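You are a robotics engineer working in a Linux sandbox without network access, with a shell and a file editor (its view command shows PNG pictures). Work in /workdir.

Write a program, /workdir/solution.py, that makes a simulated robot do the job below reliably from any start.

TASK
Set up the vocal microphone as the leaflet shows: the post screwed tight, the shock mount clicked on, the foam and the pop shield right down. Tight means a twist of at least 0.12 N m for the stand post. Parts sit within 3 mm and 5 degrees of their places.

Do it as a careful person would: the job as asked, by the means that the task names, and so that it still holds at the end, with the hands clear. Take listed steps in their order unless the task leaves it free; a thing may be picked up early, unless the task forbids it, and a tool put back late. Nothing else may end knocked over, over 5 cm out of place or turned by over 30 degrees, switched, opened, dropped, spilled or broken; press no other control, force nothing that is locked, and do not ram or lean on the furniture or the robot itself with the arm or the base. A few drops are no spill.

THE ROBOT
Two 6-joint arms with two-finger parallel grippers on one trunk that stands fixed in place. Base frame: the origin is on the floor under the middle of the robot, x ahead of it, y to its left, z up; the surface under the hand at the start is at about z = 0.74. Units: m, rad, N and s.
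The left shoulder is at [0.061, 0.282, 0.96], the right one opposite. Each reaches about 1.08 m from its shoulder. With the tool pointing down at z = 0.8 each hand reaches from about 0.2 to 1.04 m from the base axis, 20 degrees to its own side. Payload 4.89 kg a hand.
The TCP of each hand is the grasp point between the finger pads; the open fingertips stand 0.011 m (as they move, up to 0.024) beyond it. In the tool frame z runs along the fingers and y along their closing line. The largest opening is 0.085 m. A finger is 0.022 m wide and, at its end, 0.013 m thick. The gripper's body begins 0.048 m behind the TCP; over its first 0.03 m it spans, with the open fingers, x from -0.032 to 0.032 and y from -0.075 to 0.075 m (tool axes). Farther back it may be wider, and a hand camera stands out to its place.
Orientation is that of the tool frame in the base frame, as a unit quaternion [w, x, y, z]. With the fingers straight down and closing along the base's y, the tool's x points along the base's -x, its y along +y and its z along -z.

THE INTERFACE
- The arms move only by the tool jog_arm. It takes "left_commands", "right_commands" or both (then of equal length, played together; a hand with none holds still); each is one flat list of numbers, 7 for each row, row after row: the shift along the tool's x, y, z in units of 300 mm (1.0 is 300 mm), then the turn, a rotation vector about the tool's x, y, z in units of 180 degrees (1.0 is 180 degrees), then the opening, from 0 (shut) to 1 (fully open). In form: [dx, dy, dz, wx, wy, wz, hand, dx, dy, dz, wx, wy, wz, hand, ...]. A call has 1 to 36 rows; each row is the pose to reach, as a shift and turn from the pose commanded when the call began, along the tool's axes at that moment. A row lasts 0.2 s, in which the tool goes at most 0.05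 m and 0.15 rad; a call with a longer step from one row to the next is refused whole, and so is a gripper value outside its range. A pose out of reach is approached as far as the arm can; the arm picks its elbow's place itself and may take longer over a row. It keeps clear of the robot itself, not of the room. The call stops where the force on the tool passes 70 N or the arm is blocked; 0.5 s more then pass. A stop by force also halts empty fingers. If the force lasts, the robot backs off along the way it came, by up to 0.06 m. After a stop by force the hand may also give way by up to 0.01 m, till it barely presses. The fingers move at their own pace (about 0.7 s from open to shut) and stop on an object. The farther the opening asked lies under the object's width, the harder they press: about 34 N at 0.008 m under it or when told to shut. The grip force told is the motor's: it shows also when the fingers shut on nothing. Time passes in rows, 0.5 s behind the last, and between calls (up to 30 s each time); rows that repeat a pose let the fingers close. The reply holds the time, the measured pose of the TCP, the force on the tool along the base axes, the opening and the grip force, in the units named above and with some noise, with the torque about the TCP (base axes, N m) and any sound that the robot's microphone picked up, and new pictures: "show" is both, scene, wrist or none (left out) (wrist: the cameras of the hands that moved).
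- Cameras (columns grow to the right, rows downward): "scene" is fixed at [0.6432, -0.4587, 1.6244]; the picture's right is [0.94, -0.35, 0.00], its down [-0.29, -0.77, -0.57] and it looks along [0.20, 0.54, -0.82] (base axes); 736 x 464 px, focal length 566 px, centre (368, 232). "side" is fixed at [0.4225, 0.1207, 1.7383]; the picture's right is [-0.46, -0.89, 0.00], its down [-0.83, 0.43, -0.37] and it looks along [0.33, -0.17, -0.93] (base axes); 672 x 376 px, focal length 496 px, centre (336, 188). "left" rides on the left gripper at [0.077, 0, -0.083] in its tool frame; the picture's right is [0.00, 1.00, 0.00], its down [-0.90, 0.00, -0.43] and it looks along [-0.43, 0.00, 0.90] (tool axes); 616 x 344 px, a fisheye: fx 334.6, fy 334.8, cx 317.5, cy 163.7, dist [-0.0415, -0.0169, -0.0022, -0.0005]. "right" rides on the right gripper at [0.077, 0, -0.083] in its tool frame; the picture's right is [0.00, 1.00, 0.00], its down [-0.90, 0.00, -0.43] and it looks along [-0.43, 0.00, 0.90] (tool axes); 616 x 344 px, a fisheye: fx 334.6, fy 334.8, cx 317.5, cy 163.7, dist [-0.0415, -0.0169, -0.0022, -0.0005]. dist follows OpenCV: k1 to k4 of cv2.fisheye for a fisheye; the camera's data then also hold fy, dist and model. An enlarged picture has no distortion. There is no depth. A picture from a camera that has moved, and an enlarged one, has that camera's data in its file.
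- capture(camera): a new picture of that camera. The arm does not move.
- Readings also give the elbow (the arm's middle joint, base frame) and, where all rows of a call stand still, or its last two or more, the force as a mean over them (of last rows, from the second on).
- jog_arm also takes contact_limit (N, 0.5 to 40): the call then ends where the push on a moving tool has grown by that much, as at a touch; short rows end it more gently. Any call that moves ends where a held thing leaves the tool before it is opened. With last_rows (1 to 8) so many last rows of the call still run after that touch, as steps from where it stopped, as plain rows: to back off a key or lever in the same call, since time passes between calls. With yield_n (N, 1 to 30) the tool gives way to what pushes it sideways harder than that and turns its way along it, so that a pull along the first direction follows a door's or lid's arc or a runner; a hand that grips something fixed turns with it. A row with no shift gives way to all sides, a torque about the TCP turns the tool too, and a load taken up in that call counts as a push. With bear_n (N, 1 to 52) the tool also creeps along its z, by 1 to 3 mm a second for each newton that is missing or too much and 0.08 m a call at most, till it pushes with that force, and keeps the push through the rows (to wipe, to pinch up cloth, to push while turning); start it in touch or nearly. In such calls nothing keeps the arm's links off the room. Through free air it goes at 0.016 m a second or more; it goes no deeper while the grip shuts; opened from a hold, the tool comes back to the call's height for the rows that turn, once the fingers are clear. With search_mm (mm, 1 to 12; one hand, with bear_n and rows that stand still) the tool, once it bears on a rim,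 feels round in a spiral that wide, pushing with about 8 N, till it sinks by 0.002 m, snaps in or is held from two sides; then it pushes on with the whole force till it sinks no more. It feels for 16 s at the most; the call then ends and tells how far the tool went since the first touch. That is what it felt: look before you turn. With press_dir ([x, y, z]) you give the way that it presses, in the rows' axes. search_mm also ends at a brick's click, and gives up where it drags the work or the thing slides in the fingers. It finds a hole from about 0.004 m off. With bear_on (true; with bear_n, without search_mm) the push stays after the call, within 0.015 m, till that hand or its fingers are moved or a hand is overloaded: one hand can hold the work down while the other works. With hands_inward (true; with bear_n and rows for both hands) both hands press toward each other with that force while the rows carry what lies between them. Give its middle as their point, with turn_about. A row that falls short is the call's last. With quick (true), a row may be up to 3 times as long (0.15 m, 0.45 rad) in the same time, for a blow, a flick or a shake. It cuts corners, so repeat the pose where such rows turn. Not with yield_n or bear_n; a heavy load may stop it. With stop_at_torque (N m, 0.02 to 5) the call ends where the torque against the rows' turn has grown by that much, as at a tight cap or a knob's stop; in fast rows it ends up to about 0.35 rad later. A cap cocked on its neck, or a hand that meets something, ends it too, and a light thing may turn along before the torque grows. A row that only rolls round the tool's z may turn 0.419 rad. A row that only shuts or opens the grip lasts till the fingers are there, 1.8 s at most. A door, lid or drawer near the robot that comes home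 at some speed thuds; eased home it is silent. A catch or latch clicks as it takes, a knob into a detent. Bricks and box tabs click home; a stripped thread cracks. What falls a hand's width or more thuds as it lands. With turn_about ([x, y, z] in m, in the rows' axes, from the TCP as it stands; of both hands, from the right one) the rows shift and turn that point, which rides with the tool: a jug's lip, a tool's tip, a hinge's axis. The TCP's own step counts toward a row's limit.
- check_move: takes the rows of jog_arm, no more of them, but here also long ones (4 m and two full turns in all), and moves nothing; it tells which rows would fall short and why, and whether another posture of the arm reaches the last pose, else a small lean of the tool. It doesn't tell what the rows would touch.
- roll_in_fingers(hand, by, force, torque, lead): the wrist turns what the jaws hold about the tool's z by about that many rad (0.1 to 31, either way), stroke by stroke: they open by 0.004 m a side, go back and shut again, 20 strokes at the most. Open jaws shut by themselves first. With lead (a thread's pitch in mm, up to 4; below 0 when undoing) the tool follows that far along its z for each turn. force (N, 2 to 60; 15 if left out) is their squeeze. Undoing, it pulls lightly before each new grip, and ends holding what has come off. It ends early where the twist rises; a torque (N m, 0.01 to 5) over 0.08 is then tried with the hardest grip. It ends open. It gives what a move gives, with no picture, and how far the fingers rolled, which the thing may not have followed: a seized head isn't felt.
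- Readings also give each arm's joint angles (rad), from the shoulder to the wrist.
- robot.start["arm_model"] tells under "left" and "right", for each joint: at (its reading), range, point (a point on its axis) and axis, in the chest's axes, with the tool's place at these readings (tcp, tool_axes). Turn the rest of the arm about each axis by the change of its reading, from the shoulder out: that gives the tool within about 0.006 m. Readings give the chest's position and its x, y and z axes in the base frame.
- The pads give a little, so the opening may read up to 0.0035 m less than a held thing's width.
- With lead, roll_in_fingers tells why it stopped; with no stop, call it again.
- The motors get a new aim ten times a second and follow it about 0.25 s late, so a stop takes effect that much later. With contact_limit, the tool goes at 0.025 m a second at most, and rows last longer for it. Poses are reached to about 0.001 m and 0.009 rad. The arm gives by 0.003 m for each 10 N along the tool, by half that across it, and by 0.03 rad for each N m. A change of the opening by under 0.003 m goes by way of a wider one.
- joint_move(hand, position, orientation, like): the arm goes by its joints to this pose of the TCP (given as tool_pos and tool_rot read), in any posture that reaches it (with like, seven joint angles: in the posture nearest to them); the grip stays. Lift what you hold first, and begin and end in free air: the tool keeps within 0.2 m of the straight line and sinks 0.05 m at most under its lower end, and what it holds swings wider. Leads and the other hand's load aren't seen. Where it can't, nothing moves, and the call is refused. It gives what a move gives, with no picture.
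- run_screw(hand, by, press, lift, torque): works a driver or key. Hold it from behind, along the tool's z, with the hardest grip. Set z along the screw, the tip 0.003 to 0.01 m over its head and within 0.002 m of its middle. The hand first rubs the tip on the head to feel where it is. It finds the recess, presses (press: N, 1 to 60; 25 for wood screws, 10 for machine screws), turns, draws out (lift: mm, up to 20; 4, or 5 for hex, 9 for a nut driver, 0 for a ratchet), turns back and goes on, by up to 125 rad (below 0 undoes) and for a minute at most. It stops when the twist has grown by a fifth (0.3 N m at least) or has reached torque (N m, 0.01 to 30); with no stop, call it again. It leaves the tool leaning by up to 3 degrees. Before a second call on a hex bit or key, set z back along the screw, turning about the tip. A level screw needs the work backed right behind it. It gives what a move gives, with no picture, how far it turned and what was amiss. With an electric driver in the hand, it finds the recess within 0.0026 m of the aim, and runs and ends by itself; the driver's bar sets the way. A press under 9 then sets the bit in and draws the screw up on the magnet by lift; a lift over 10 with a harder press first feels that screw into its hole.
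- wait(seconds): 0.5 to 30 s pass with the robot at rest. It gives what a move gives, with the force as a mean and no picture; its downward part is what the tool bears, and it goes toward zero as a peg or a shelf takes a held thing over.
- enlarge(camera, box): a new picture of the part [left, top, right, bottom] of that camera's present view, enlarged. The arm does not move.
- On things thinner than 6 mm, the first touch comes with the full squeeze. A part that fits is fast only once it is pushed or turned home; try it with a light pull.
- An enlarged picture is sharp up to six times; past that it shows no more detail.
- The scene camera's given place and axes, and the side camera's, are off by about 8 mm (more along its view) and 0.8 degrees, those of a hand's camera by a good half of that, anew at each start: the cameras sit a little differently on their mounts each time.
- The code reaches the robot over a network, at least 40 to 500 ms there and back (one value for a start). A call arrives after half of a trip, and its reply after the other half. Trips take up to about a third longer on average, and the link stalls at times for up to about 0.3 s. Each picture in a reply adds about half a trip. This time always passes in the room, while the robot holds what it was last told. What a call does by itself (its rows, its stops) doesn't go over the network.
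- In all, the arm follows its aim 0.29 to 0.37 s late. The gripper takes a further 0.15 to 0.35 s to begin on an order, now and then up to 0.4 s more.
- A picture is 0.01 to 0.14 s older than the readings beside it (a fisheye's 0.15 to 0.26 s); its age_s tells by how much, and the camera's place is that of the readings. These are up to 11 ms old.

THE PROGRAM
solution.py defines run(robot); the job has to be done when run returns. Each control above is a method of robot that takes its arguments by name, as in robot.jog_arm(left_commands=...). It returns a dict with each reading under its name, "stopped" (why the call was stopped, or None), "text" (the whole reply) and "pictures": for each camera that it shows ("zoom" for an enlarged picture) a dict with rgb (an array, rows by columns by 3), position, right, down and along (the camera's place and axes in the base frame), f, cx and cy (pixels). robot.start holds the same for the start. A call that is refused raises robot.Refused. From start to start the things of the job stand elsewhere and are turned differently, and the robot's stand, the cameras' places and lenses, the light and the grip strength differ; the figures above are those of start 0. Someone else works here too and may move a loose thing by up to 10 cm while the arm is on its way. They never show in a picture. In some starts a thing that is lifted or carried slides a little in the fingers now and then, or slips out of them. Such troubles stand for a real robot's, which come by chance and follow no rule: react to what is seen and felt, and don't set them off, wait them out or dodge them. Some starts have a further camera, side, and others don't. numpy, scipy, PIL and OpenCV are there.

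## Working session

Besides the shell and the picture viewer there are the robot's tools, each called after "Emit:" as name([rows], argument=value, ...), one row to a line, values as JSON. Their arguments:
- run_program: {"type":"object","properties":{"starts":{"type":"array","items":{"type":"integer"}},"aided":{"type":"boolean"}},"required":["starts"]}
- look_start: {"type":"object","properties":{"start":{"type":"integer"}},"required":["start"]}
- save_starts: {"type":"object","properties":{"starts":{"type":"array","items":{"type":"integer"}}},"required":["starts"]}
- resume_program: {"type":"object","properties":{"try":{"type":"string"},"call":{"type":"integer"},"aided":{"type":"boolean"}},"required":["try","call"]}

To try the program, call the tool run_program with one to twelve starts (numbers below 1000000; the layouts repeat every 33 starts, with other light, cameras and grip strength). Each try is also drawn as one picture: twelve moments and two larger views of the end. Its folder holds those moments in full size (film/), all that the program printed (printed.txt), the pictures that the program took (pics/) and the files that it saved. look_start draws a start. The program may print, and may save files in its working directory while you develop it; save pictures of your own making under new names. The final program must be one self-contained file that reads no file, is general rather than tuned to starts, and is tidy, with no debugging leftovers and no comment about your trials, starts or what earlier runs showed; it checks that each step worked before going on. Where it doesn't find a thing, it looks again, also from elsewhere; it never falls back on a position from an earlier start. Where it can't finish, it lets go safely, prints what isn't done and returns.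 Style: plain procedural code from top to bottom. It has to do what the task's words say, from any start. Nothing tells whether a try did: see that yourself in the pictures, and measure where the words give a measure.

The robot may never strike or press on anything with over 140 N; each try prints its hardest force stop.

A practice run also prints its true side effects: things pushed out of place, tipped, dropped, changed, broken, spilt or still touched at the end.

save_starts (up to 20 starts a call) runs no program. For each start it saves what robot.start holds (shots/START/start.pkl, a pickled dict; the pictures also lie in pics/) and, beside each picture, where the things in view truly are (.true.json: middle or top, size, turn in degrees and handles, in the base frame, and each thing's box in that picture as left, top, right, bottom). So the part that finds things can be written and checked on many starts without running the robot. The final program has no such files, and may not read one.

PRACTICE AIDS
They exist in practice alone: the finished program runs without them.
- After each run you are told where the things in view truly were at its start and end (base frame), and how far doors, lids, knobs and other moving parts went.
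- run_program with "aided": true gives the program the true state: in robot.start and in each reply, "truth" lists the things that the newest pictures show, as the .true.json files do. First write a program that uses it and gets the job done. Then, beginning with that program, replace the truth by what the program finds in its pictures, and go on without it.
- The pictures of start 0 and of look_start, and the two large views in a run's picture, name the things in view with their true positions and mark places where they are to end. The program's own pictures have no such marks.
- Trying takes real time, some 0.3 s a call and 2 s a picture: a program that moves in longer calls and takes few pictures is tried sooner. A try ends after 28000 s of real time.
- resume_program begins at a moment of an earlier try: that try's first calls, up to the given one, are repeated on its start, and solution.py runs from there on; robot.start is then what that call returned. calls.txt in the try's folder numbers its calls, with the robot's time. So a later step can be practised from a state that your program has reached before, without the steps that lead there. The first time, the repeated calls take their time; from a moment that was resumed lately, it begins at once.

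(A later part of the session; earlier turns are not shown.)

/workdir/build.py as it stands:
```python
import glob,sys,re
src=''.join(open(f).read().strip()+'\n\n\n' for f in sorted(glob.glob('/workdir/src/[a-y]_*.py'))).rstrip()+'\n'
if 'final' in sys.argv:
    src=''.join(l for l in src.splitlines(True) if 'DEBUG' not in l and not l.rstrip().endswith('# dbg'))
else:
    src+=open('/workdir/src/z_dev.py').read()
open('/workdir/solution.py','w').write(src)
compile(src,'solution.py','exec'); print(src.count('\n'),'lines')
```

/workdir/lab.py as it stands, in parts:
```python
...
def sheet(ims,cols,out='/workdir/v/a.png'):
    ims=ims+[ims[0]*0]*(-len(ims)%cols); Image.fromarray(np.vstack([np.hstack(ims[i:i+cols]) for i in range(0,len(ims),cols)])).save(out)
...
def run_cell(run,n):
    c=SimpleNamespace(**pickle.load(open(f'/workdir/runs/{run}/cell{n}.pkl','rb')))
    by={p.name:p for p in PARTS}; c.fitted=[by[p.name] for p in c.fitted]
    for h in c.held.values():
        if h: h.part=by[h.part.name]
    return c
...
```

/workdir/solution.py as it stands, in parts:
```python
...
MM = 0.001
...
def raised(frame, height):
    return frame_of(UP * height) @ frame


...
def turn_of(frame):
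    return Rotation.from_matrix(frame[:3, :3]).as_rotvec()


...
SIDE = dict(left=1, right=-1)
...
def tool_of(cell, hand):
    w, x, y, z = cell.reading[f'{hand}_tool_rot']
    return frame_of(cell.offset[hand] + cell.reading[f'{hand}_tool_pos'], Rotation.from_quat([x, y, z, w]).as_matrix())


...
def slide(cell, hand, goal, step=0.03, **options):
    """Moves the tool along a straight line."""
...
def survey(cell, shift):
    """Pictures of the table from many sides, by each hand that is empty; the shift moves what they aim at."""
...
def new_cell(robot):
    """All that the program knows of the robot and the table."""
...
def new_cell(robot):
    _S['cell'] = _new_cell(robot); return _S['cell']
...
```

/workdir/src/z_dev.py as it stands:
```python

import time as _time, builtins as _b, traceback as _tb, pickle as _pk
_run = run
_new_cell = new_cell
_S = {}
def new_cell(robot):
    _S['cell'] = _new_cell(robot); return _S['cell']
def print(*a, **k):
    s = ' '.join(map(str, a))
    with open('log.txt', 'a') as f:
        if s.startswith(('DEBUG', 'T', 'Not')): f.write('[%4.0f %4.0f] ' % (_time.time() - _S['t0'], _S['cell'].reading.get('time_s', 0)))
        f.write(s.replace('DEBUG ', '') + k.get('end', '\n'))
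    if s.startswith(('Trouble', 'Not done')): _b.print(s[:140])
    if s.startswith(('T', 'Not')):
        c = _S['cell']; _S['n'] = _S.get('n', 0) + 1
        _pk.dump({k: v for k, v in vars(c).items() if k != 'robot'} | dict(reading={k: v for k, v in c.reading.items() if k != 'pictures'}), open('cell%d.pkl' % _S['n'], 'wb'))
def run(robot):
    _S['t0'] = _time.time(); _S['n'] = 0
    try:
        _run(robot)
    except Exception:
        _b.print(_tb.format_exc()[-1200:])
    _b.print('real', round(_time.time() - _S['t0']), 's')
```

View /workdir/v/a.png

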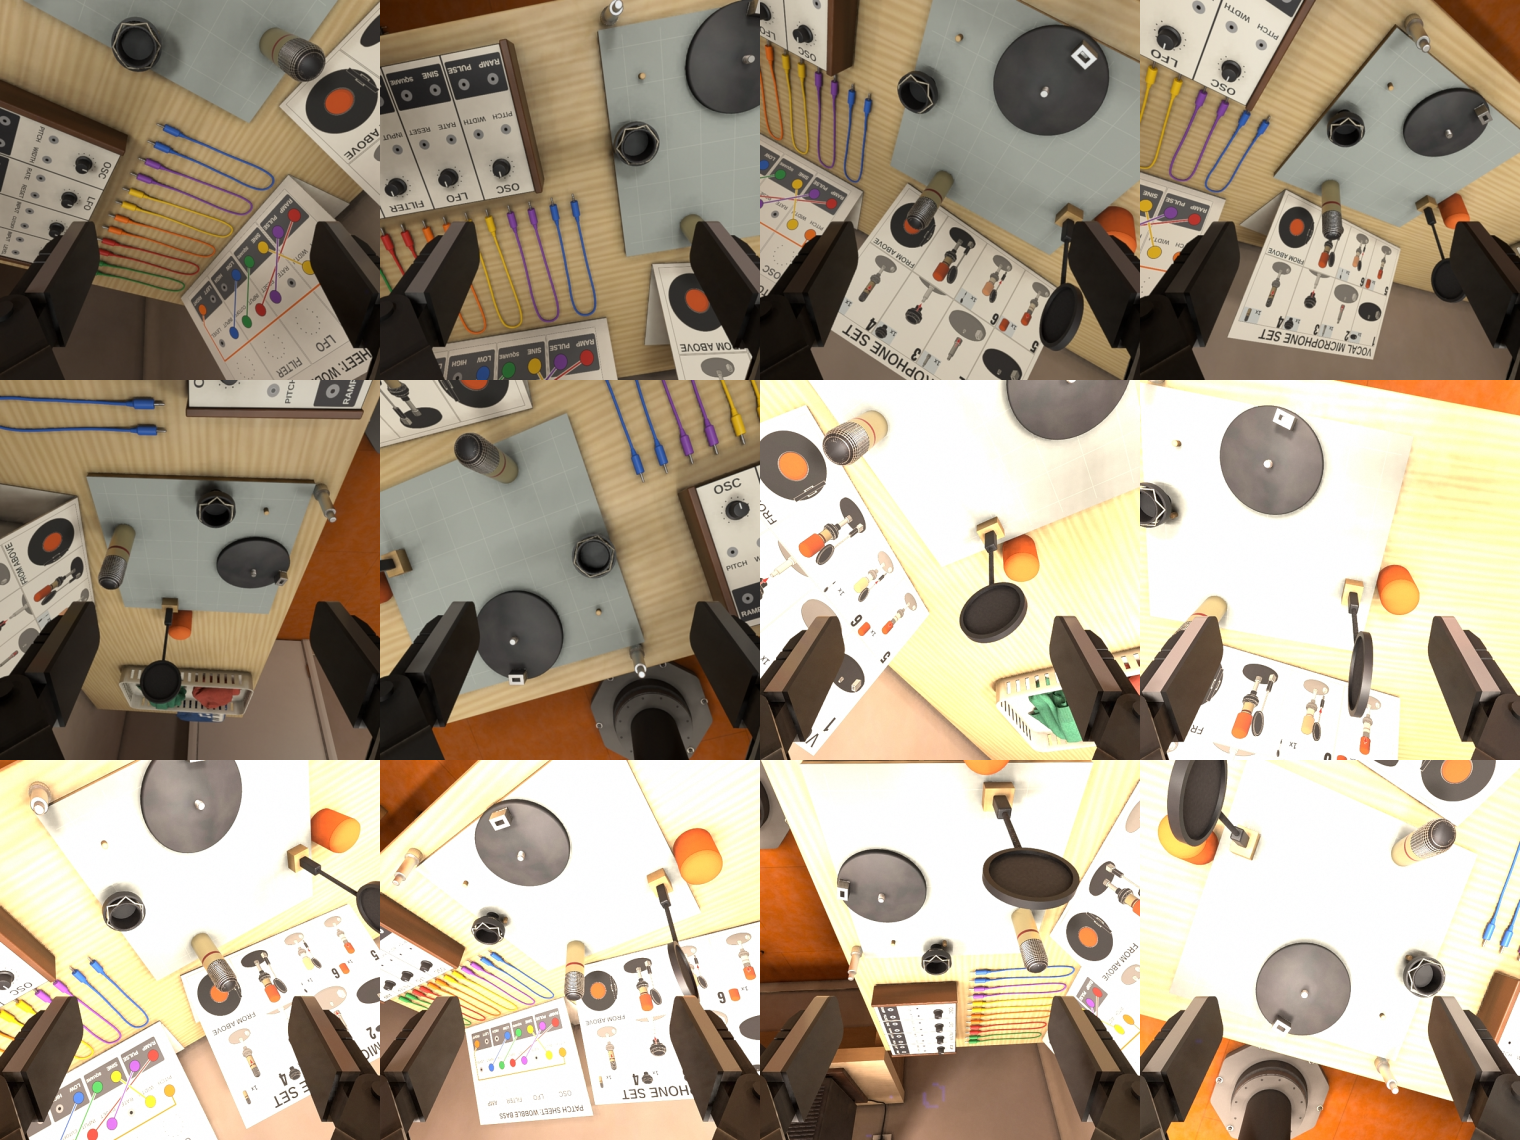

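Emit:
save_starts(starts=[1000,1001,1002,1003,1004,1005,1006,1007,1008,1009,1010,1011,1012,1013,1014,1015,1016,1017,1018,218])

```text
shots/1000: start.pkl, pics/000_scene.true.json, pics/000_right.true.json, pics/000_left.true.json, pics/000_side.true.json
shots/1001: start.pkl, pics/000_scene.true.json, pics/000_right.true.json, pics/000_left.true.json, pics/000_side.true.json
shots/1002: start.pkl, pics/000_scene.true.json, pics/000_right.true.json, pics/000_left.true.json, pics/000_side.true.json
shots/1003: start.pkl, pics/000_scene.true.json, pics/000_right.true.json, pics/000_left.true.json, pics/000_side.true.json
shots/1004: start.pkl, pics/000_scene.true.json, pics/000_right.true.json, pics/000_left.true.json, pics/000_side.true.json
shots/1005: start.pkl, pics/000_scene.true.json, pics/000_right.true.json, pics/000_left.true.json, pics/000_side.true.json
shots/1006: start.pkl, pics/000_scene.true.json, pics/000_right.true.json, pics/000_left.true.json, pics/000_side.true.json
shots/1007: start.pkl, pics/000_scene.true.json, pics/000_right.true.json, pics/000_left.true.json, pics/000_side.true.json
shots/1008: start.pkl, pics/000_scene.true.json, pics/000_right.true.json, pics/000_left.true.json, pics/000_side.true.json
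shots/1009: start.pkl, pics/000_scene.true.json, pics/000_right.true.json, pics/000_left.true.json, pics/000_side.true.json
shots/1010: start.pkl, pics/000_scene.true.json, pics/000_right.true.json, pics/000_left.true.json, pics/000_side.true.json
shots/1011: start.pkl, pics/000_scene.true.json, pics/000_right.true.json, pics/000_left.true.json, pics/000_side.true.json
shots/1012: start.pkl, pics/000_scene.true.json, pics/000_right.true.json, pics/000_left.true.json, pics/000_side.true.json
shots/1013: start.pkl, pics/000_scene.true.json, pics/000_right.true.json, pics/000_left.true.json, pics/000_side.true.json
shots/1014: start.pkl, pics/000_scene.true.json, pics/000_right.true.json, pics/000_left.true.json, pics/000_side.true.json
shots/1015: start.pkl, pics/000_scene.true.json, pics/000_right.true.json, pics/000_left.true.json, pics/000_side.true.json
shots/1016: start.pkl, pics/000_scene.true.json, pics/000_right.true.json, pics/000_left.true.json, pics/000_side.true.json
shots/1017: start.pkl, pics/000_scene.true.json, pics/000_right.true.json, pics/000_left.true.json, pics/000_side.true.json
shots/1018: start.pkl, pics/000_scene.true.json, pics/000_right.true.json, pics/000_left.true.json, pics/000_side.true.json
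shots/218: start.pkl, pics/000_scene.true.json, pics/000_right.true.json, pics/000_left.true.json, pics/000_side.true.json
```

```bash
cd /workdir && cat > expo.py <<'E'
import glob,sys,numpy as np
from PIL import Image
rows=[]
for d in glob.glob('/workdir/shots/*'):
    s=int(d.split('/')[-1]); r=[s]
    for cam in ('left','right','scene'):
        im=np.array(Image.open(f'{d}/pics/000_{cam}.png').convert('RGB'))[:250]
        r+=[np.percentile(im.mean(2),75),(im.min(2)>=250).mean()]
    rows.append(r)
rows=np.array(sorted(rows))
print(len(rows))
v=np.r_[rows[:,[0,1,2]],rows[:,[0,3,4]]]; v=v[np.argsort(v[:,1])]
print('darkest',[(int(a),int(b)) for a,b,c in v[:12]])
print('brightest',[(int(a),int(b),round(c,2)) for a,b,c in v[-16:].tolist()])
print('quartiles',np.percentile(v[:,1],[10,25,50,75,90]), 'corr',np.corrcoef(rows[:,1],rows[:,3])[0,1])
E
python expo.py
```

```text
60
darkest [(29, 110), (11, 149), (13, 152), (32, 153), (37, 161), (1000, 165), (26, 166), (35, 167), (12, 171), (31, 176), (1018, 177), (27, 177)]
brightest [(23, 237, 0.0), (1016, 237, 0.08), (15, 237, 0.0), (1013, 238, 0.06), (21, 238, 0.04), (1015, 239, 0.01), (7, 240, 0.12), (7, 241, 0.02), (33, 242, 0.14), (17, 243, 0.17), (38, 245, 0.2), (1014, 247, 0.22), (1, 251, 0.22), (2, 252, 0.25), (218, 254, 0.4), (1016, 254, 0.4)]
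quartiles [178.86666667 191.         211.83333333 225.33333333 238.36666667] corr 0.3291977716525724
```

```bash
cd /workdir && cat > t5.py <<'E'
from lab import *
ims=[]
for s in (218,1016,2,1,1014,38):
    for cam in ('left','right','scene'):
        im=cv2.resize(np.array(Image.open(f'shots/{s}/pics/000_{cam}.png').convert('RGB')),(440,246),interpolation=cv2.INTER_AREA)
        cv2.putText(im,f'{s} {cam}',(5,20),0,0.6,(255,0,0),2); ims.append(im)
sheet(ims,3)
E
python t5.py; cat shots/218/pics/000_left.json
```

```text
{"position": [0.5973, 0.4173, 1.1286], "right": [-0.0004, 1.0, 0.0005], "down": [0.9029, 0.0001, 0.43], "along": [0.43, 0.0006, -0.9029], "f": 334.6, "cx": 317.5, "cy": 163.7, "fy": 334.8, "dist": [-0.0415, -0.0169, -0.0022, -0.0005], "model": "fisheye", "age_s": 0.23}
```

View /workdir/v/a.png

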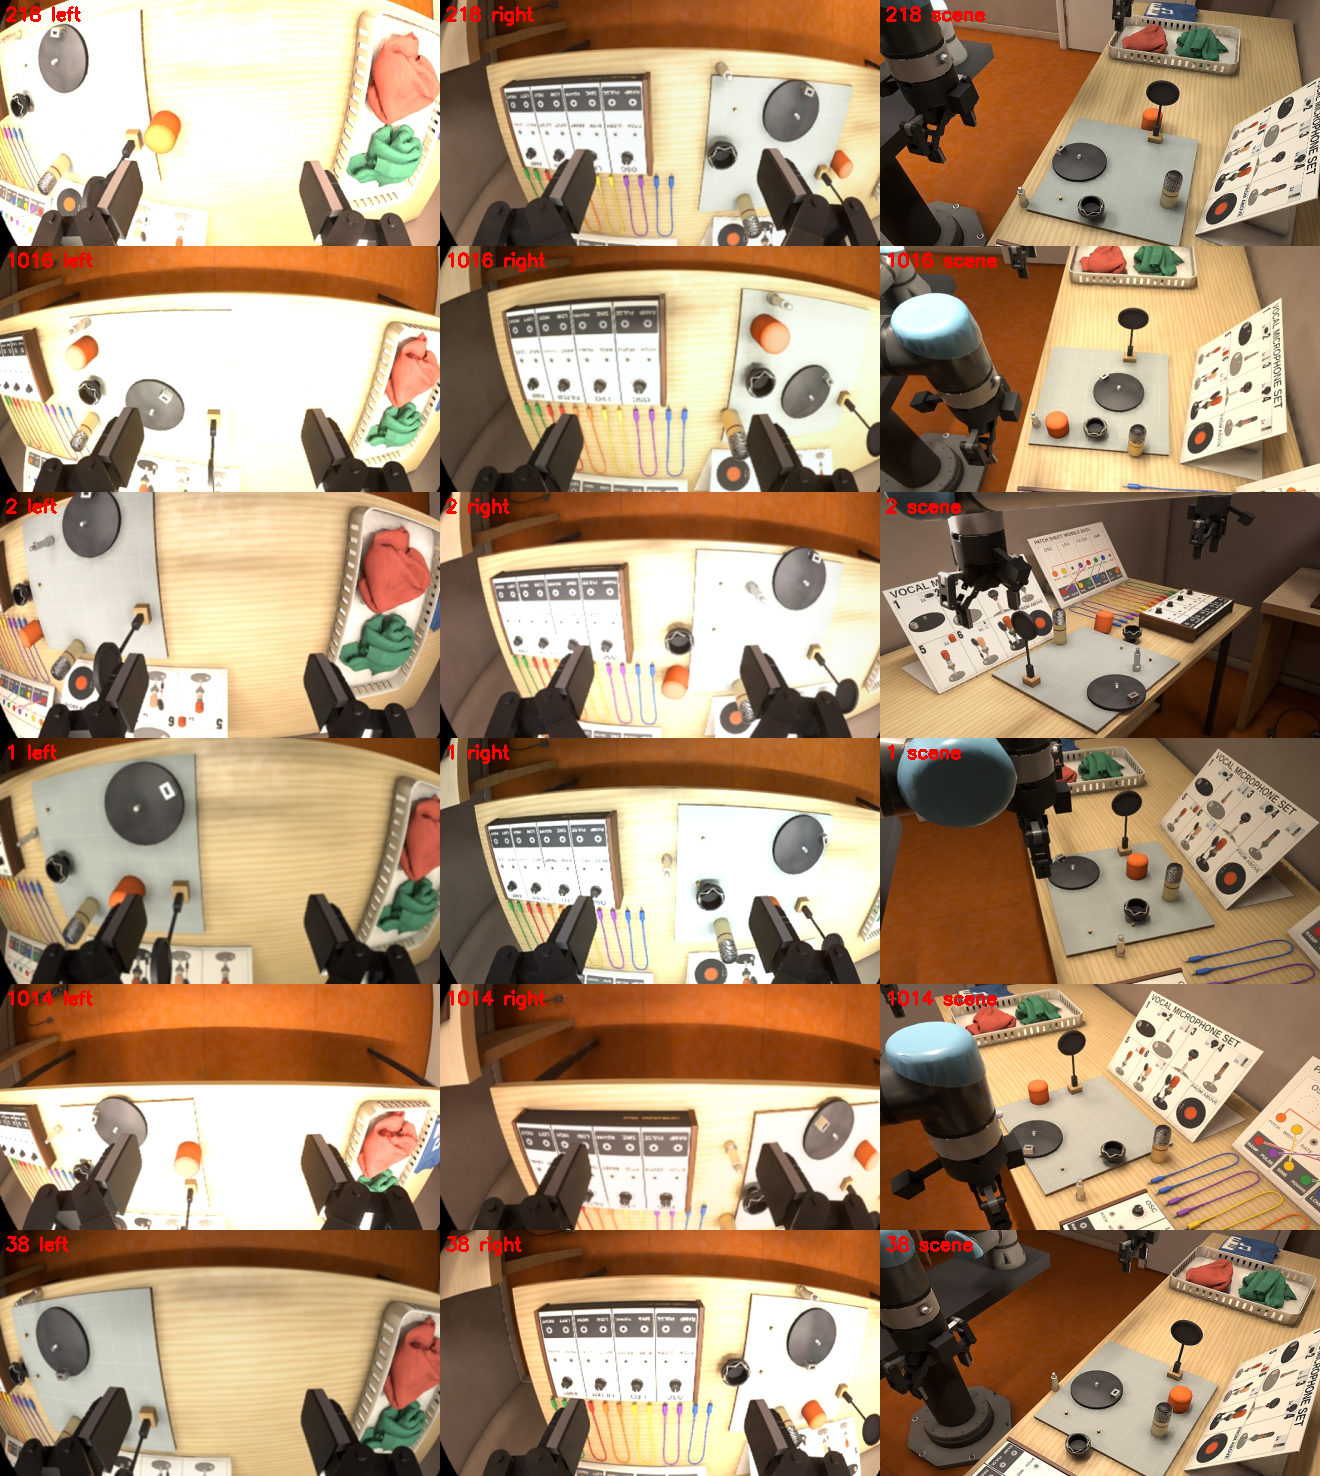

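Emit:
save_starts(starts=[1019,1020,1021,1022,1023,1024,1025,1026,1027,1028,1029,1030,1031,1032,1033,1034,1035,1036,1037,1038])

```text
shots/1019: start.pkl, pics/000_scene.true.json, pics/000_right.true.json, pics/000_left.true.json, pics/000_side.true.json
shots/1020: start.pkl, pics/000_scene.true.json, pics/000_right.true.json, pics/000_left.true.json, pics/000_side.true.json
shots/1021: start.pkl, pics/000_scene.true.json, pics/000_right.true.json, pics/000_left.true.json, pics/000_side.true.json
shots/1022: start.pkl, pics/000_scene.true.json, pics/000_right.true.json, pics/000_left.true.json, pics/000_side.true.json
shots/1023: start.pkl, pics/000_scene.true.json, pics/000_right.true.json, pics/000_left.true.json, pics/000_side.true.json
shots/1024: start.pkl, pics/000_scene.true.json, pics/000_right.true.json, pics/000_left.true.json, pics/000_side.true.json
shots/1025: start.pkl, pics/000_scene.true.json, pics/000_right.true.json, pics/000_left.true.json, pics/000_side.true.json
shots/1026: start.pkl, pics/000_scene.true.json, pics/000_right.true.json, pics/000_left.true.json, pics/000_side.true.json
shots/1027: start.pkl, pics/000_scene.true.json, pics/000_right.true.json, pics/000_left.true.json, pics/000_side.true.json
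shots/1028: start.pkl, pics/000_scene.true.json, pics/000_right.true.json, pics/000_left.true.json, pics/000_side.true.json
shots/1029: start.pkl, pics/000_scene.true.json, pics/000_right.true.json, pics/000_left.true.json, pics/000_side.true.json
shots/1030: start.pkl, pics/000_scene.true.json, pics/000_right.true.json, pics/000_left.true.json, pics/000_side.true.json
shots/1031: start.pkl, pics/000_scene.true.json, pics/000_right.true.json, pics/000_left.true.json, pics/000_side.true.json
shots/1032: start.pkl, pics/000_scene.true.json, pics/000_right.true.json, pics/000_left.true.json, pics/000_side.true.json
shots/1033: start.pkl, pics/000_scene.true.json, pics/000_right.true.json, pics/000_left.true.json, pics/000_side.true.json
shots/1034: start.pkl, pics/000_scene.true.json, pics/000_right.true.json, pics/000_left.true.json, pics/000_side.true.json
shots/1035: start.pkl, pics/000_scene.true.json, pics/000_right.true.json, pics/000_left.true.json, pics/000_side.true.json
shots/1036: start.pkl, pics/000_scene.true.json, pics/000_right.true.json, pics/000_left.true.json, pics/000_side.true.json
shots/1037: start.pkl, pics/000_scene.true.json, pics/000_right.true.json, pics/000_left.true.json, pics/000_side.true.json
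shots/1038: start.pkl, pics/000_scene.true.json, pics/000_right.true.json, pics/000_left.true.json, pics/000_side.true.json
```

Emit:
save_starts(starts=[1039,1040,1041,1042,1043,1044,1045,1046,1047,1048,1049,1050,1051,1052,1053,1054,1055,1056,1057,1058])

```text
shots/1039: start.pkl, pics/000_scene.true.json, pics/000_right.true.json, pics/000_left.true.json, pics/000_side.true.json
shots/1040: start.pkl, pics/000_scene.true.json, pics/000_right.true.json, pics/000_left.true.json, pics/000_side.true.json
shots/1041: start.pkl, pics/000_scene.true.json, pics/000_right.true.json, pics/000_left.true.json, pics/000_side.true.json
shots/1042: start.pkl, pics/000_scene.true.json, pics/000_right.true.json, pics/000_left.true.json, pics/000_side.true.json
shots/1043: start.pkl, pics/000_scene.true.json, pics/000_right.true.json, pics/000_left.true.json, pics/000_side.true.json
shots/1044: start.pkl, pics/000_scene.true.json, pics/000_right.true.json, pics/000_left.true.json, pics/000_side.true.json
shots/1045: start.pkl, pics/000_scene.true.json, pics/000_right.true.json, pics/000_left.true.json, pics/000_side.true.json
shots/1046: start.pkl, pics/000_scene.true.json, pics/000_right.true.json, pics/000_left.true.json, pics/000_side.true.json
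shots/1047: start.pkl, pics/000_scene.true.json, pics/000_right.true.json, pics/000_left.true.json, pics/000_side.true.json
shots/1048: start.pkl, pics/000_scene.true.json, pics/000_right.true.json, pics/000_left.true.json, pics/000_side.true.json
shots/1049: start.pkl, pics/000_scene.true.json, pics/000_right.true.json, pics/000_left.true.json, pics/000_side.true.json
shots/1050: start.pkl, pics/000_scene.true.json, pics/000_right.true.json, pics/000_left.true.json, pics/000_side.true.json
shots/1051: start.pkl, pics/000_scene.true.json, pics/000_right.true.json, pics/000_left.true.json, pics/000_side.true.json
shots/1052: start.pkl, pics/000_scene.true.json, pics/000_right.true.json, pics/000_left.true.json, pics/000_side.true.json
shots/1053: start.pkl, pics/000_scene.true.json, pics/000_right.true.json, pics/000_left.true.json, pics/000_side.true.json
shots/1054: start.pkl, pics/000_scene.true.json, pics/000_right.true.json, pics/000_left.true.json, pics/000_side.true.json
shots/1055: start.pkl, pics/000_scene.true.json, pics/000_right.true.json, pics/000_left.true.json, pics/000_side.true.json
shots/1056: start.pkl, pics/000_scene.true.json, pics/000_right.true.json, pics/000_left.true.json, pics/000_side.true.json
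shots/1057: start.pkl, pics/000_scene.true.json, pics/000_right.true.json, pics/000_left.true.json, pics/000_side.true.json
shots/1058: start.pkl, pics/000_scene.true.json, pics/000_right.true.json, pics/000_left.true.json, pics/000_side.true.json
```

Emit:
save_starts(starts=[1059,1060,1061,1062,1063,1064,1065,1066,1067,1068,1069,1070,1071,1072,1073,1074,1075,1076,1077,1078])

```text
shots/1059: start.pkl, pics/000_scene.true.json, pics/000_right.true.json, pics/000_left.true.json, pics/000_side.true.json
shots/1060: start.pkl, pics/000_scene.true.json, pics/000_right.true.json, pics/000_left.true.json, pics/000_side.true.json
shots/1061: start.pkl, pics/000_scene.true.json, pics/000_right.true.json, pics/000_left.true.json, pics/000_side.true.json
shots/1062: start.pkl, pics/000_scene.true.json, pics/000_right.true.json, pics/000_left.true.json, pics/000_side.true.json
shots/1063: start.pkl, pics/000_scene.true.json, pics/000_right.true.json, pics/000_left.true.json, pics/000_side.true.json
shots/1064: start.pkl, pics/000_scene.true.json, pics/000_right.true.json, pics/000_left.true.json, pics/000_side.true.json
shots/1065: start.pkl, pics/000_scene.true.json, pics/000_right.true.json, pics/000_left.true.json, pics/000_side.true.json
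shots/1066: start.pkl, pics/000_scene.true.json, pics/000_right.true.json, pics/000_left.true.json, pics/000_side.true.json
shots/1067: start.pkl, pics/000_scene.true.json, pics/000_right.true.json, pics/000_left.true.json, pics/000_side.true.json
shots/1068: start.pkl, pics/000_scene.true.json, pics/000_right.true.json, pics/000_left.true.json, pics/000_side.true.json
shots/1069: start.pkl, pics/000_scene.true.json, pics/000_right.true.json, pics/000_left.true.json, pics/000_side.true.json
shots/1070: start.pkl, pics/000_scene.true.json, pics/000_right.true.json, pics/000_left.true.json, pics/000_side.true.json
shots/1071: start.pkl, pics/000_scene.true.json, pics/000_right.true.json, pics/000_left.true.json, pics/000_side.true.json
shots/1072: start.pkl, pics/000_scene.true.json, pics/000_right.true.json, pics/000_left.true.json, pics/000_side.true.json
shots/1073: start.pkl, pics/000_scene.true.json, pics/000_right.true.json, pics/000_left.true.json, pics/000_side.true.json
shots/1074: start.pkl, pics/000_scene.true.json, pics/000_right.true.json, pics/000_left.true.json, pics/000_side.true.json
shots/1075: start.pkl, pics/000_scene.true.json, pics/000_right.true.json, pics/000_left.true.json, pics/000_side.true.json
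shots/1076: start.pkl, pics/000_scene.true.json, pics/000_right.true.json, pics/000_left.true.json, pics/000_side.true.json
shots/1077: start.pkl, pics/000_scene.true.json, pics/000_right.true.json, pics/000_left.true.json, pics/000_side.true.json
shots/1078: start.pkl, pics/000_scene.true.json, pics/000_right.true.json, pics/000_left.true.json, pics/000_side.true.json
```

Emit:
save_starts(starts=[1079,1080,1081,1082,1083,1084,1085,1086,1087,1088,1089,1090,1091,1092,1093,1094,1095,1096,1097,1098])

```text
shots/1079: start.pkl, pics/000_scene.true.json, pics/000_right.true.json, pics/000_left.true.json, pics/000_side.true.json
shots/1080: start.pkl, pics/000_scene.true.json, pics/000_right.true.json, pics/000_left.true.json, pics/000_side.true.json
shots/1081: start.pkl, pics/000_scene.true.json, pics/000_right.true.json, pics/000_left.true.json, pics/000_side.true.json
shots/1082: start.pkl, pics/000_scene.true.json, pics/000_right.true.json, pics/000_left.true.json, pics/000_side.true.json
shots/1083: start.pkl, pics/000_scene.true.json, pics/000_right.true.json, pics/000_left.true.json, pics/000_side.true.json
shots/1084: start.pkl, pics/000_scene.true.json, pics/000_right.true.json, pics/000_left.true.json, pics/000_side.true.json
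shots/1085: start.pkl, pics/000_scene.true.json, pics/000_right.true.json, pics/000_left.true.json, pics/000_side.true.json
shots/1086: start.pkl, pics/000_scene.true.json, pics/000_right.true.json, pics/000_left.true.json, pics/000_side.true.json
shots/1087: start.pkl, pics/000_scene.true.json, pics/000_right.true.json, pics/000_left.true.json, pics/000_side.true.json
shots/1088: start.pkl, pics/000_scene.true.json, pics/000_right.true.json, pics/000_left.true.json, pics/000_side.true.json
shots/1089: start.pkl, pics/000_scene.true.json, pics/000_right.true.json, pics/000_left.true.json, pics/000_side.true.json
shots/1090: start.pkl, pics/000_scene.true.json, pics/000_right.true.json, pics/000_left.true.json, pics/000_side.true.json
shots/1091: start.pkl, pics/000_scene.true.json, pics/000_right.true.json, pics/000_left.true.json, pics/000_side.true.json
shots/1092: start.pkl, pics/000_scene.true.json, pics/000_right.true.json, pics/000_left.true.json, pics/000_side.true.json
shots/1093: start.pkl, pics/000_scene.true.json, pics/000_right.true.json, pics/000_left.true.json, pics/000_side.true.json
shots/1094: start.pkl, pics/000_scene.true.json, pics/000_right.true.json, pics/000_left.true.json, pics/000_side.true.json
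shots/1095: start.pkl, pics/000_scene.true.json, pics/000_right.true.json, pics/000_left.true.json, pics/000_side.true.json
shots/1096: start.pkl, pics/000_scene.true.json, pics/000_right.true.json, pics/000_left.true.json, pics/000_side.true.json
shots/1097: start.pkl, pics/000_scene.true.json, pics/000_right.true.json, pics/000_left.true.json, pics/000_side.true.json
shots/1098: start.pkl, pics/000_scene.true.json, pics/000_right.true.json, pics/000_left.true.json, pics/000_side.true.json
```

```bash
cd /workdir && cat > expo.py <<'E'
import glob,sys,numpy as np,cv2
from PIL import Image
rows=[]
for d in glob.glob('/workdir/shots/*'):
    s=int(d.split('/')[-1]); r=[s]
    for cam in ('left','right','scene'):
        im=np.array(Image.open(f'{d}/pics/000_{cam}.png').convert('RGB'))[:250]
        g=im.mean(2); r+=[np.percentile(g,85),(im.min(2)>=248).mean()]
    rows.append(r)
rows=np.array(sorted(rows))
print(len(rows))
v=np.r_[np.c_[rows[:,[0,1,2]],0*rows[:,0]],np.c_[rows[:,[0,3,4]],0*rows[:,0]+1]]
print('darkest',[(int(a),'LR'[int(h)],int(b)) for a,b,c,h in v[np.argsort(v[:,1])][:10]])
print('saturated',[(int(a),'LR'[int(h)],round(c,2)) for a,b,c,h in v[np.argsort(-v[:,2])][:30].tolist()])
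m=np.minimum(rows[:,2],rows[:,4]); print('both',[(int(rows[i,0]),rows[i,[2,4,6]].round(2).tolist()) for i in np.argsort(-m)[:6]])
print('scene sat',np.sort(rows[:,6])[-8:].round(2))
E
python expo.py
```

```text
140
darkest [(1068, 'L', 129), (1034, 'R', 144), (1049, 'L', 150), (11, 'L', 153), (13, 'L', 156), (1091, 'L', 156), (1055, 'R', 158), (32, 'R', 160), (1098, 'L', 161), (1033, 'L', 161)]
saturated [(218, 'L', 0.43), (1016, 'L', 0.41), (2, 'R', 0.26), (1083, 'R', 0.25), (1028, 'R', 0.24), (1, 'R', 0.24), (1014, 'L', 0.23), (38, 'R', 0.2), (1019, 'R', 0.19), (1065, 'R', 0.19), (17, 'R', 0.18), (1037, 'R', 0.16), (33, 'R', 0.16), (1044, 'R', 0.14), (7, 'R', 0.13), (1054, 'L', 0.13), (1037, 'L', 0.12), (1026, 'R', 0.11), (1039, 'R', 0.1), (1016, 'R', 0.08), (1013, 'R', 0.08), (1091, 'R', 0.08), (1018, 'R', 0.07), (1048, 'L', 0.07), (1052, 'R', 0.07), (9, 'R', 0.07), (1071, 'R', 0.07), (1015, 'R', 0.06), (30, 'R', 0.06), (16, 'R', 0.06)]
both [(1037, [0.12, 0.16, 0.0]), (1016, [0.41, 0.08, 0.0]), (218, [0.43, 0.05, 0.0]), (1054, [0.13, 0.05, 0.0]), (7, [0.03, 0.13, 0.0]), (1014, [0.23, 0.02, 0.0])]
scene sat [0.01 0.02 0.02 0.02 0.02 0.03 0.04 0.04]
```

```bash
cd /workdir && cat > t5.py <<'E'
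from lab import *
for f in sorted(glob.glob('runs/02[6-8]*/cell1.pkl')+glob.glob('runs/03[01]*/cell1.pkl')):
    c=run_cell(f.split('/')[1],1)
    print(f.split('/')[1][4:].ljust(9),*[f"{(c.offset[h]/MM).round(1)} {(c.mounting[h][:3,3]/MM).round(1)} {(turn_of(c.mounting[h])/MM).round(0)} |" for h in SIDE])
E
python t5.py
python build.py; cat >> solution.py <<'E'
def _run(robot):
    cell = new_cell(robot)
    for hand in SIDE:
        tool = tool_of(cell, hand)
        slide(cell, hand, raised(tool, max(1.1 - tool[2, 3], 0)))
    views = survey(cell, (0, 0))
    print('The survey is done')
E
```

```text
start33   [-0.5 -1.2 -0.3] [ 2.7  1.  -1.7] [-2.  1.  5.] | [ 0.5  1.2 -0.7] [ 2.  -2.6 -5.2] [-3. -1.  7.] |
start37   [ 1.8 -0.2 -0.3] [ 0.9 -2.2  2.8] [-1.  7.  1.] | [-1.8  0.2 -0.1] [-1.1 -0.5  8.1] [-2. -2. -2.] |
start47   [ 1.6 -0.4 -0.7] [ 2.6 -2.  -0.4] [3. 9. 1.] | [-1.7  0.4 -0.4] [-1.7 -0.  -0.2] [-4.  1.  3.] |
start54   [-1.  -1.  -0.1] [-0.8  2.7 -4.9] [-2.  2. -1.] | [ 1.   1.  -0.6] [-1.1  2.6 -3. ] [1. 9. 4.] |
start55   [ 1.3  0.5 -0.4] [-2.2 -1.5 -5.2] [1. 4. 1.] | [-1.3 -0.4 -0.2] [-2.1 -1.3  2.3] [6. 1. 1.] |
start59   [ 1.6 -0.  -0.4] [0.5 1.8 8.4] [-2.  2.  4.] | [-1.6  0.  -0.3] [-3.7 -3.5  5.7] [ 8.  1. -1.] |
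start39   [ 0.3  1.1 -0.5] [ 1.1  1.3 -3. ] [-3. -0. -4.] | [-0.4 -1.  -0.5] [-2.7  5.2 -4.5] [ -4.  -3. -12.] |
start42   [-0.8  0.8 -0.1] [ 0.1  0.1 -8.7] [-2. -3.  0.] | [ 0.8 -0.8 -0.2] [ 2.6 -2.4 -0.7] [ 2. -8. -5.] |
start45   [ 1.  -0.8 -0.8] [ 0.7 -1.  -1.4] [6. 3. 1.] | [-1.1  0.8 -0.1] [ 0.7 -2.5  7.9] [ 1. -2.  5.] |
start57   [-0.9 -0.9  0.2] [2.7 0.2 0.2] [-4. 10. -4.] | [ 0.8  0.9 -0.8] [-0.6 -1.4  2.6] [ 2. -4. -9.] |
start103  [ 0.6  0.8 -0.4] [-0.3 -1.3 -0.1] [ 1. -2. -4.] | [-0.6 -0.8 -0.5] [-2.3 -0.2 11.5] [-0.  9.  2.] |
start106  [-1.5 -0.4 -0.4] [-0.9  8.6  7.4] [ 7.  4. -3.] | [ 1.5  0.4 -0.4] [-3.4  0.2  0.2] [11.  1. -4.] |
start71   [-1.6 -0.3 -0.5] [-1.4 -2.6 -4. ] [-3. -2.  3.] | [ 1.6  0.3 -1. ] [ 3.   3.4 -1.7] [-2.  4. -6.] |
start79   [ 0.8 -1.5 -0.5] [ 1.1 -2.5 -3.5] [-0. -7.  0.] | [-0.8  1.5 -0.6] [-1.6  1.6  3. ] [ 1. -1. -1.] |
start82   [-0.7  0.9 -0.6] [ 2.5 -1.5  4.8] [ 6.  5. -4.] | [ 0.7 -0.9 -0.4] [ 0.5 -3.9  0.5] [ 1.  3. -4.] |
start91   [ 0.7  1.7 -0.5] [ 5.   0.4 -1. ] [-3. -5.  2.] | [-0.7 -1.7 -0.2] [-0.9 -3.9 -4.6] [-2. -2. -2.] |
start137  [-0.9 -0.5 -0.6] [-1.6 -0.2 -0.7] [1. 2. 3.] | [ 0.9  0.5 -0.4] [ 1.4 -3.2 -5.4] [0. 3. 1.] |
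start140  [-1.6 -0.2 -0.8] [ 0.3  1.6 -4.3] [2. 1. 4.] | [ 1.6  0.2 -0.3] [ 0.6 -2.2 -5.3] [-1.  4. -0.] |
start142  [-0.2 -1.  -0.2] [-3.2 -2.2 -8.3] [-2. -3.  1.] | [ 0.2  1.  -0.2] [-0.3 -1.1 -0.7] [ 1. -0. -5.] |
start147  [-0.2  1.2 -0.3] [2.9 1.9 9.2] [ 1. -1.  7.] | [ 0.2 -1.2 -0.6] [-3.3  2.4 10.7] [ 4.  4. -7.] |
start150  [ 0.8  1.1 -0.7] [1.4 3.6 1.2] [-2. -4.  8.] | [-0.8 -1.1 -0.1] [-2.7 -2.9  2.1] [ 8. 10.  2.] |
start155  [-0.7  1.2  0.1] [ 1.5 -6.6 -4.2] [-9.  1. -2.] | [ 0.7 -1.2 -0.4] [-4.9 -1.5  7.5] [2. 8. 0.] |
start213  [-1.2 -0.7 -0.6] [-1.7 -1.   1.5] [ 1. -0. -3.] | [ 1.2  0.7 -0.5] [ 0.6  0.8 -8.4] [ 4.  9. -2.] |
start215  [ 1.  -0.7 -0.6] [ 1.  3. -4.] [ 1. -5. 11.] | [-1.   0.8 -0.6] [-2.   3.3  4.4] [3. 7. 3.] |
start216  [-0.2  1.7 -0.6] [-4.2  0.1 -2.5] [ 6.  0. -7.] | [ 0.2 -1.7 -0.3] [ 3.8  4.2 -1. ] [ 1. -9.  2.] |
start217  [-1.  -0.4 -0.5] [ 0.1 -5.5  3.2] [-4. -2. -1.] | [ 1.   0.4 -0.2] [ 8.6 -2.8  1.1] [ 4. -6.  2.] |
start218  [ 0.7 -0.9  5.8] [-2.3 -4.2  4.4] [ 2. 13.  2.] | [-0.7  0.9 -0.5] [-4.6  6.3  2.6] [  6. -10.   2.] |
start221  [ 0.8 -1.1 -0.2] [ 0.1 -2.4 -6.5] [  5.   2. -10.] | [-0.8  1.1  0.2] [ 1.7  0.8 -4.9] [-3. -6.  0.] |
1637 lines
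```

Emit:
run_program(starts=[1016,1014,2,1083,1037,1068], aided=true)

```text
start 1016: the program ran to its end; ended at 68 s after 31 calls; force stops 0; side effects: none; picture: runs/037_start1016/film.png
truly, at the start (base frame, m): round stand base middle [0.777, 0.08, 0.769], turned -41.0 degrees; vocal microphone middle [0.828, -0.105, 0.814], turned 115.0 degrees; foam windscreen middle [0.633, -0.061, 0.786], turned -8.0 degrees; pop shield middle [0.801, 0.216, 0.864], turned -91.0 degrees; stand post middle [0.575, -0.051, 0.79], turned -97.0 degrees; shock mount middle [0.728, -0.065, 0.778], turned -91.0 degrees; synthesiser tuning knob middle [0.725, -0.287, 0.803], turned to -0.0 degrees (shut -135.0, open 135.0); synthesiser speed knob middle [0.725, -0.359, 0.803], turned to -0.0 degrees (shut -135.0, open 135.0); desk synthesiser middle [0.673, -0.395, 0.769], turned -90.0 degrees; synthesiser brightness knob middle [0.725, -0.431, 0.803], turned to -0.0 degrees (shut -135.0, open 135.0); synthesiser loudness knob middle [0.725, -0.503, 0.803], turned to -0.0 degrees (shut -135.0, open 135.0); blue patch plug middle [0.826, -0.237, 0.746], turned -90.0 degrees; purple patch plug middle [0.826, -0.273, 0.746], turned -90.0 degrees; blue patch plug middle [0.826, -0.203, 0.746], turned -90.0 degrees; purple patch plug middle [0.826, -0.307, 0.746], turned -90.0 degrees; yellow patch plug middle [0.826, -0.343, 0.746], turned -90.0 degrees
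truly, at the end (base frame, m): round stand base middle [0.777, 0.08, 0.769], turned -41.0 degrees; vocal microphone middle [0.828, -0.105, 0.814], turned 115.0 degrees; foam windscreen middle [0.633, -0.061, 0.786], turned -8.0 degrees; pop shield middle [0.801, 0.216, 0.864], turned -91.0 degrees; stand post middle [0.575, -0.051, 0.79], turned -97.0 degrees; shock mount middle [0.728, -0.065, 0.778], turned -91.0 degrees
truly, parts that move: synthesiser tuning knob turns from -135 (shut) to 135 (open) degrees: -0 at the start, -0 to -0 on the way, -0 at the end; synthesiser speed knob turns from -135 (shut) to 135 (open) degrees: -0 at the start, -0 to -0 on the way, -0 at the end; synthesiser brightness knob turns from -135 (shut) to 135 (open) degrees: -0 at the start, -0 to -0 on the way, -0 at the end; synthesiser loudness knob turns from -135 (shut) to 135 (open) degrees: -0 at the start, -0 to -0 on the way, -0 at the end
real 67 s

start 1014: the program ran to its end; ended at 77 s after 31 calls; force stops 0; side effects: none; picture: runs/037_start1014/film.png
truly, at the start (base frame, m): round stand base middle [0.722, -0.054, 0.769], turned 58.0 degrees; vocal microphone middle [0.971, -0.243, 0.802], turned 148.0 degrees; foam windscreen middle [0.791, 0.106, 0.786], turned -51.0 degrees; pop shield middle [0.899, 0.102, 0.864], turned -87.0 degrees; stand post middle [0.751, -0.272, 0.778], turned 166.0 degrees; shock mount middle [0.866, -0.205, 0.778], turned -163.0 degrees; synthesiser tuning knob middle [0.825, -0.387, 0.803], turned to -0.0 degrees (shut -135.0, open 135.0); desk synthesiser middle [0.773, -0.495, 0.769], turned -90.0 degrees; synthesiser speed knob middle [0.825, -0.459, 0.803], turned to -0.0 degrees (shut -135.0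, open 135.0); synthesiser brightness knob middle [0.825, -0.531, 0.803], turned to -0.0 degrees (shut -135.0, open 135.0); synthesiser loudness knob middle [0.825, -0.603, 0.803], turned to -0.0 degrees (shut -135.0, open 135.0); purple patch plug middle [0.926, -0.373, 0.746], turned -90.0 degrees; purple patch plug middle [0.926, -0.407, 0.746], turned -90.0 degrees; blue patch plug middle [0.926, -0.337, 0.746], turned -90.0 degrees; yellow patch plug middle [0.926, -0.443, 0.746], turned -90.0 degrees; blue patch plug middle [0.926, -0.303, 0.746], turned -90.0 degrees
truly, at the end (base frame, m): round stand base middle [0.722, -0.054, 0.769], turned 58.0 degrees; vocal microphone middle [0.971, -0.243, 0.802], turned 148.0 degrees; foam windscreen middle [0.791, 0.106, 0.786], turned -51.0 degrees; pop shield middle [0.899, 0.102, 0.864], turned -87.0 degrees; stand post middle [0.751, -0.272, 0.778], turned 166.0 degrees; shock mount middle [0.866, -0.205, 0.778], turned -163.0 degrees
truly, parts that move: synthesiser tuning knob turns from -135 (shut) to 135 (open) degrees: -0 at the start, -0 to -0 on the way, -0 at the end; synthesiser speed knob turns from -135 (shut) to 135 (open) degrees: -0 at the start, -0 to -0 on the way, -0 at the end; synthesiser brightness knob turns from -135 (shut) to 135 (open) degrees: -0 at the start, -0 to -0 on the way, -0 at the end; synthesiser loudness knob turns from -135 (shut) to 135 (open) degrees: -0 at the start, -0 to -0 on the way, -0 at the end
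real 74 s

start 2: the program ran to its end; ended at 68 s after 31 calls; force stops 0; side effects: none; picture: runs/037_start2/film.png
truly, at the start (base frame, m): round stand base middle [0.598, 0.162, 0.769], turned -14.0 degrees; vocal microphone middle [0.877, 0.062, 0.814], turned 122.0 degrees; foam windscreen middle [0.842, -0.101, 0.78], turned -63.0 degrees; pop shield middle [0.787, 0.26, 0.864], turned -90.0 degrees; stand post middle [0.619, 0.046, 0.79], turned -19.0 degrees; shock mount middle [0.729, -0.094, 0.766], turned -76.0 degrees; synthesiser tuning knob middle [0.725, -0.237, 0.803], turned to -0.0 degrees (shut -135.0, open 135.0); synthesiser speed knob middle [0.725, -0.309, 0.803], turned to -0.0 degrees (shut -135.0, open 135.0); desk synthesiser middle [0.673, -0.345, 0.769], turned -90.0 degrees; synthesiser brightness knob middle [0.725, -0.381, 0.803], turned to -0.0 degrees (shut -135.0, open 135.0); blue patch plug middle [0.826, -0.153, 0.746], turned -90.0 degrees; blue patch plug middle [0.826, -0.187, 0.746], turned -90.0 degrees; purple patch plug middle [0.826, -0.223, 0.746], turned -90.0 degrees; microphone work board middle [0.726, 0.114, 0.757], turned -90.0 degrees
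truly, at the end (base frame, m): round stand base middle [0.598, 0.162, 0.769], turned -14.0 degrees; vocal microphone middle [0.877, 0.062, 0.814], turned 122.0 degrees; foam windscreen middle [0.842, -0.101, 0.78], turned -63.0 degrees; pop shield middle [0.787, 0.26, 0.864], turned -90.0 degrees; stand post middle [0.619, 0.046, 0.79], turned -19.0 degrees; shock mount middle [0.729, -0.094, 0.766], turned -76.0 degrees
truly, parts that move: synthesiser tuning knob turns from -135 (shut) to 135 (open) degrees: -0 at the start, -0 to -0 on the way, -0 at the end; synthesiser speed knob turns from -135 (shut) to 135 (open) degrees: -0 at the start, -0 to -0 on the way, -0 at the end; synthesiser brightness knob turns from -135 (shut) to 135 (open) degrees: -0 at the start, -0 to -0 on the way, -0 at the end; synthesiser loudness knob turns from -135 (shut) to 135 (open) degrees: -0 at the start, -0 to -0 on the way, -0 at the end
real 67 s

start 1083: the program ran to its end; ended at 70 s after 31 calls; force stops 0; side effects: none; picture: runs/037_start1083/film.png
truly, at the start (base frame, m): round stand base middle [0.637, 0.063, 0.769], turned -121.0 degrees; vocal microphone middle [0.913, -0.066, 0.814], turned 135.0 degrees; foam windscreen middle [0.68, -0.128, 0.786], turned 120.0 degrees; pop shield middle [0.8, 0.152, 0.864], turned -90.0 degrees; stand post middle [0.61, -0.167, 0.79], turned -14.0 degrees; shock mount middle [0.735, -0.219, 0.766], turned 16.0 degrees; synthesiser tuning knob middle [0.725, -0.337, 0.803], turned to -0.0 degrees (shut -135.0, open 135.0); synthesiser speed knob middle [0.725, -0.409, 0.803], turned to -0.0 degrees (shut -135.0, open 135.0); desk synthesiser middle [0.673, -0.445, 0.769], turned -90.0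 degrees; synthesiser brightness knob middle [0.725, -0.481, 0.803], turned to -0.0 degrees (shut -135.0, open 135.0); microphone work board middle [0.74, 0.005, 0.757], turned -90.0 degrees; synthesiser loudness knob middle [0.725, -0.553, 0.803], turned to -0.0 degrees (shut -135.0, open 135.0); blue patch plug middle [0.826, -0.287, 0.746], turned -90.0 degrees; purple patch plug middle [0.826, -0.323, 0.746], turned -90.0 degrees; blue patch plug middle [0.826, -0.253, 0.746], turned -90.0 degrees; purple patch plug middle [0.826, -0.357, 0.746], turned -90.0 degrees
truly, at the end (base frame, m): round stand base middle [0.637, 0.063, 0.769], turned -121.0 degrees; vocal microphone middle [0.913, -0.066, 0.814], turned 135.0 degrees; foam windscreen middle [0.68, -0.128, 0.786], turned 120.0 degrees; pop shield middle [0.8, 0.152, 0.864], turned -90.0 degrees; stand post middle [0.61, -0.167, 0.79], turned -14.0 degrees; shock mount middle [0.735, -0.219, 0.766], turned 16.0 degrees
truly, parts that move: synthesiser tuning knob turns from -135 (shut) to 135 (open) degrees: -0 at the start, -0 to -0 on the way, -0 at the end; synthesiser speed knob turns from -135 (shut) to 135 (open) degrees: -0 at the start, -0 to -0 on the way, -0 at the end; synthesiser brightness knob turns from -135 (shut) to 135 (open) degrees: -0 at the start, -0 to -0 on the way, -0 at the end; synthesiser loudness knob turns from -135 (shut) to 135 (open) degrees: -0 at the start, -0 to -0 on the way, -0 at the end
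real 68 s

start 1037: the program ran to its end; ended at 72 s after 31 calls; force stops 0; side effects: none; picture: runs/037_start1037/film.png
truly, at the start (base frame, m): round stand base middle [0.838, 0.029, 0.769], turned 178.0 degrees; vocal microphone middle [0.959, -0.156, 0.814], turned -34.0 degrees; foam windscreen middle [0.88, -0.209, 0.774], turned 179.0 degrees; pop shield middle [0.894, 0.159, 0.864], turned -91.0 degrees; stand post middle [0.702, -0.215, 0.778], turned -164.0 degrees; shock mount middle [0.785, -0.146, 0.778], turned -55.0 degrees; synthesiser speed knob middle [0.825, -0.409, 0.803], turned to -0.0 degrees (shut -135.0, open 135.0); synthesiser tuning knob middle [0.825, -0.337, 0.803], turned to -0.0 degrees (shut -135.0, open 135.0); desk synthesiser middle [0.773, -0.445, 0.769], turned -90.0 degrees; synthesiser brightness knob middle [0.825, -0.481, 0.803], turned to -0.0 degrees (shut -135.0, open 135.0); synthesiser loudness knob middle [0.825, -0.553, 0.803], turned to -0.0 degrees (shut -135.0, open 135.0); yellow patch plug middle [0.926, -0.393, 0.746], turned -90.0 degrees; purple patch plug middle [0.926, -0.357, 0.746], turned -90.0 degrees; yellow patch plug middle [0.926, -0.427, 0.746], turned -90.0 degrees; purple patch plug middle [0.926, -0.323, 0.746], turned -90.0 degrees; orange patch plug middle [0.926, -0.463, 0.746], turned -90.0 degrees
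truly, at the end (base frame, m): round stand base middle [0.838, 0.029, 0.769], turned 178.0 degrees; vocal microphone middle [0.959, -0.156, 0.814], turned -34.0 degrees; foam windscreen middle [0.88, -0.209, 0.774], turned 179.0 degrees; pop shield middle [0.894, 0.159, 0.864], turned -91.0 degrees; stand post middle [0.702, -0.215, 0.778], turned -164.0 degrees; shock mount middle [0.785, -0.146, 0.778], turned -55.0 degrees
truly, parts that move: synthesiser speed knob turns from -135 (shut) to 135 (open) degrees: -0 at the start, -0 to -0 on the way, -0 at the end; synthesiser tuning knob turns from -135 (shut) to 135 (open) degrees: -0 at the start, -0 to -0 on the way, -0 at the end; synthesiser brightness knob turns from -135 (shut) to 135 (open) degrees: -0 at the start, -0 to -0 on the way, -0 at the end; synthesiser loudness knob turns from -135 (shut) to 135 (open) degrees: -0 at the start, -0 to -0 on the way, -0 at the end
real 72 s

start 1068: the program ran to its end; ended at 68 s after 31 calls; force stops 0; side effects: none; picture: runs/037_start1068/film.png
truly, at the start (base frame, m): round stand base middle [0.639, 0.207, 0.769], turned 141.0 degrees; vocal microphone middle [0.822, -0.042, 0.814], turned 15.0 degrees; foam windscreen middle [0.808, 0.124, 0.786], turned 113.0 degrees; pop shield middle [0.797, 0.27, 0.864], turned -90.0 degrees; stand post middle [0.608, 0.043, 0.79], turned -122.0 degrees; shock mount middle [0.704, -0.124, 0.766], turned 158.0 degrees; synthesiser tuning knob middle [0.725, -0.237, 0.803], turned to -0.0 degrees (shut -135.0, open 135.0); synthesiser speed knob middle [0.725, -0.309, 0.803], turned to -0.0 degrees (shut -135.0, open 135.0); blue patch plug middle [0.826, -0.153, 0.746], turned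 -90.0 degrees; blue patch plug middle [0.826, -0.187, 0.746], turned -90.0 degrees; microphone work board middle [0.736, 0.123, 0.757], turned -90.0 degrees; desk synthesiser middle [0.673, -0.345, 0.769], turned -90.0 degrees; purple patch plug middle [0.826, -0.223, 0.746], turned -90.0 degrees; purple patch plug middle [0.826, -0.257, 0.746], turned -90.0 degrees; synthesiser brightness knob middle [0.725, -0.381, 0.803], turned to -0.0 degrees (shut -135.0, open 135.0); yellow patch plug middle [0.826, -0.293, 0.746], turned -90.0 degrees
truly, at the end (base frame, m): round stand base middle [0.639, 0.207, 0.769], turned 141.0 degrees; vocal microphone middle [0.822, -0.042, 0.814], turned 15.0 degrees; foam windscreen middle [0.808, 0.124, 0.786], turned 113.0 degrees; pop shield middle [0.797, 0.27, 0.864], turned -90.0 degrees; stand post middle [0.608, 0.043, 0.79], turned -122.0 degrees; shock mount middle [0.704, -0.124, 0.766], turned 158.0 degrees
truly, parts that move: synthesiser tuning knob turns from -135 (shut) to 135 (open) degrees: -0 at the start, -0 to -0 on the way, -0 at the end; synthesiser speed knob turns from -135 (shut) to 135 (open) degrees: -0 at the start, -0 to -0 on the way, -0 at the end; synthesiser brightness knob turns from -135 (shut) to 135 (open) degrees: -0 at the start, -0 to -0 on the way, -0 at the end; synthesiser loudness knob turns from -135 (shut) to 135 (open) degrees: -0 at the start, -0 to -0 on the way, -0 at the end
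real 72 s
```

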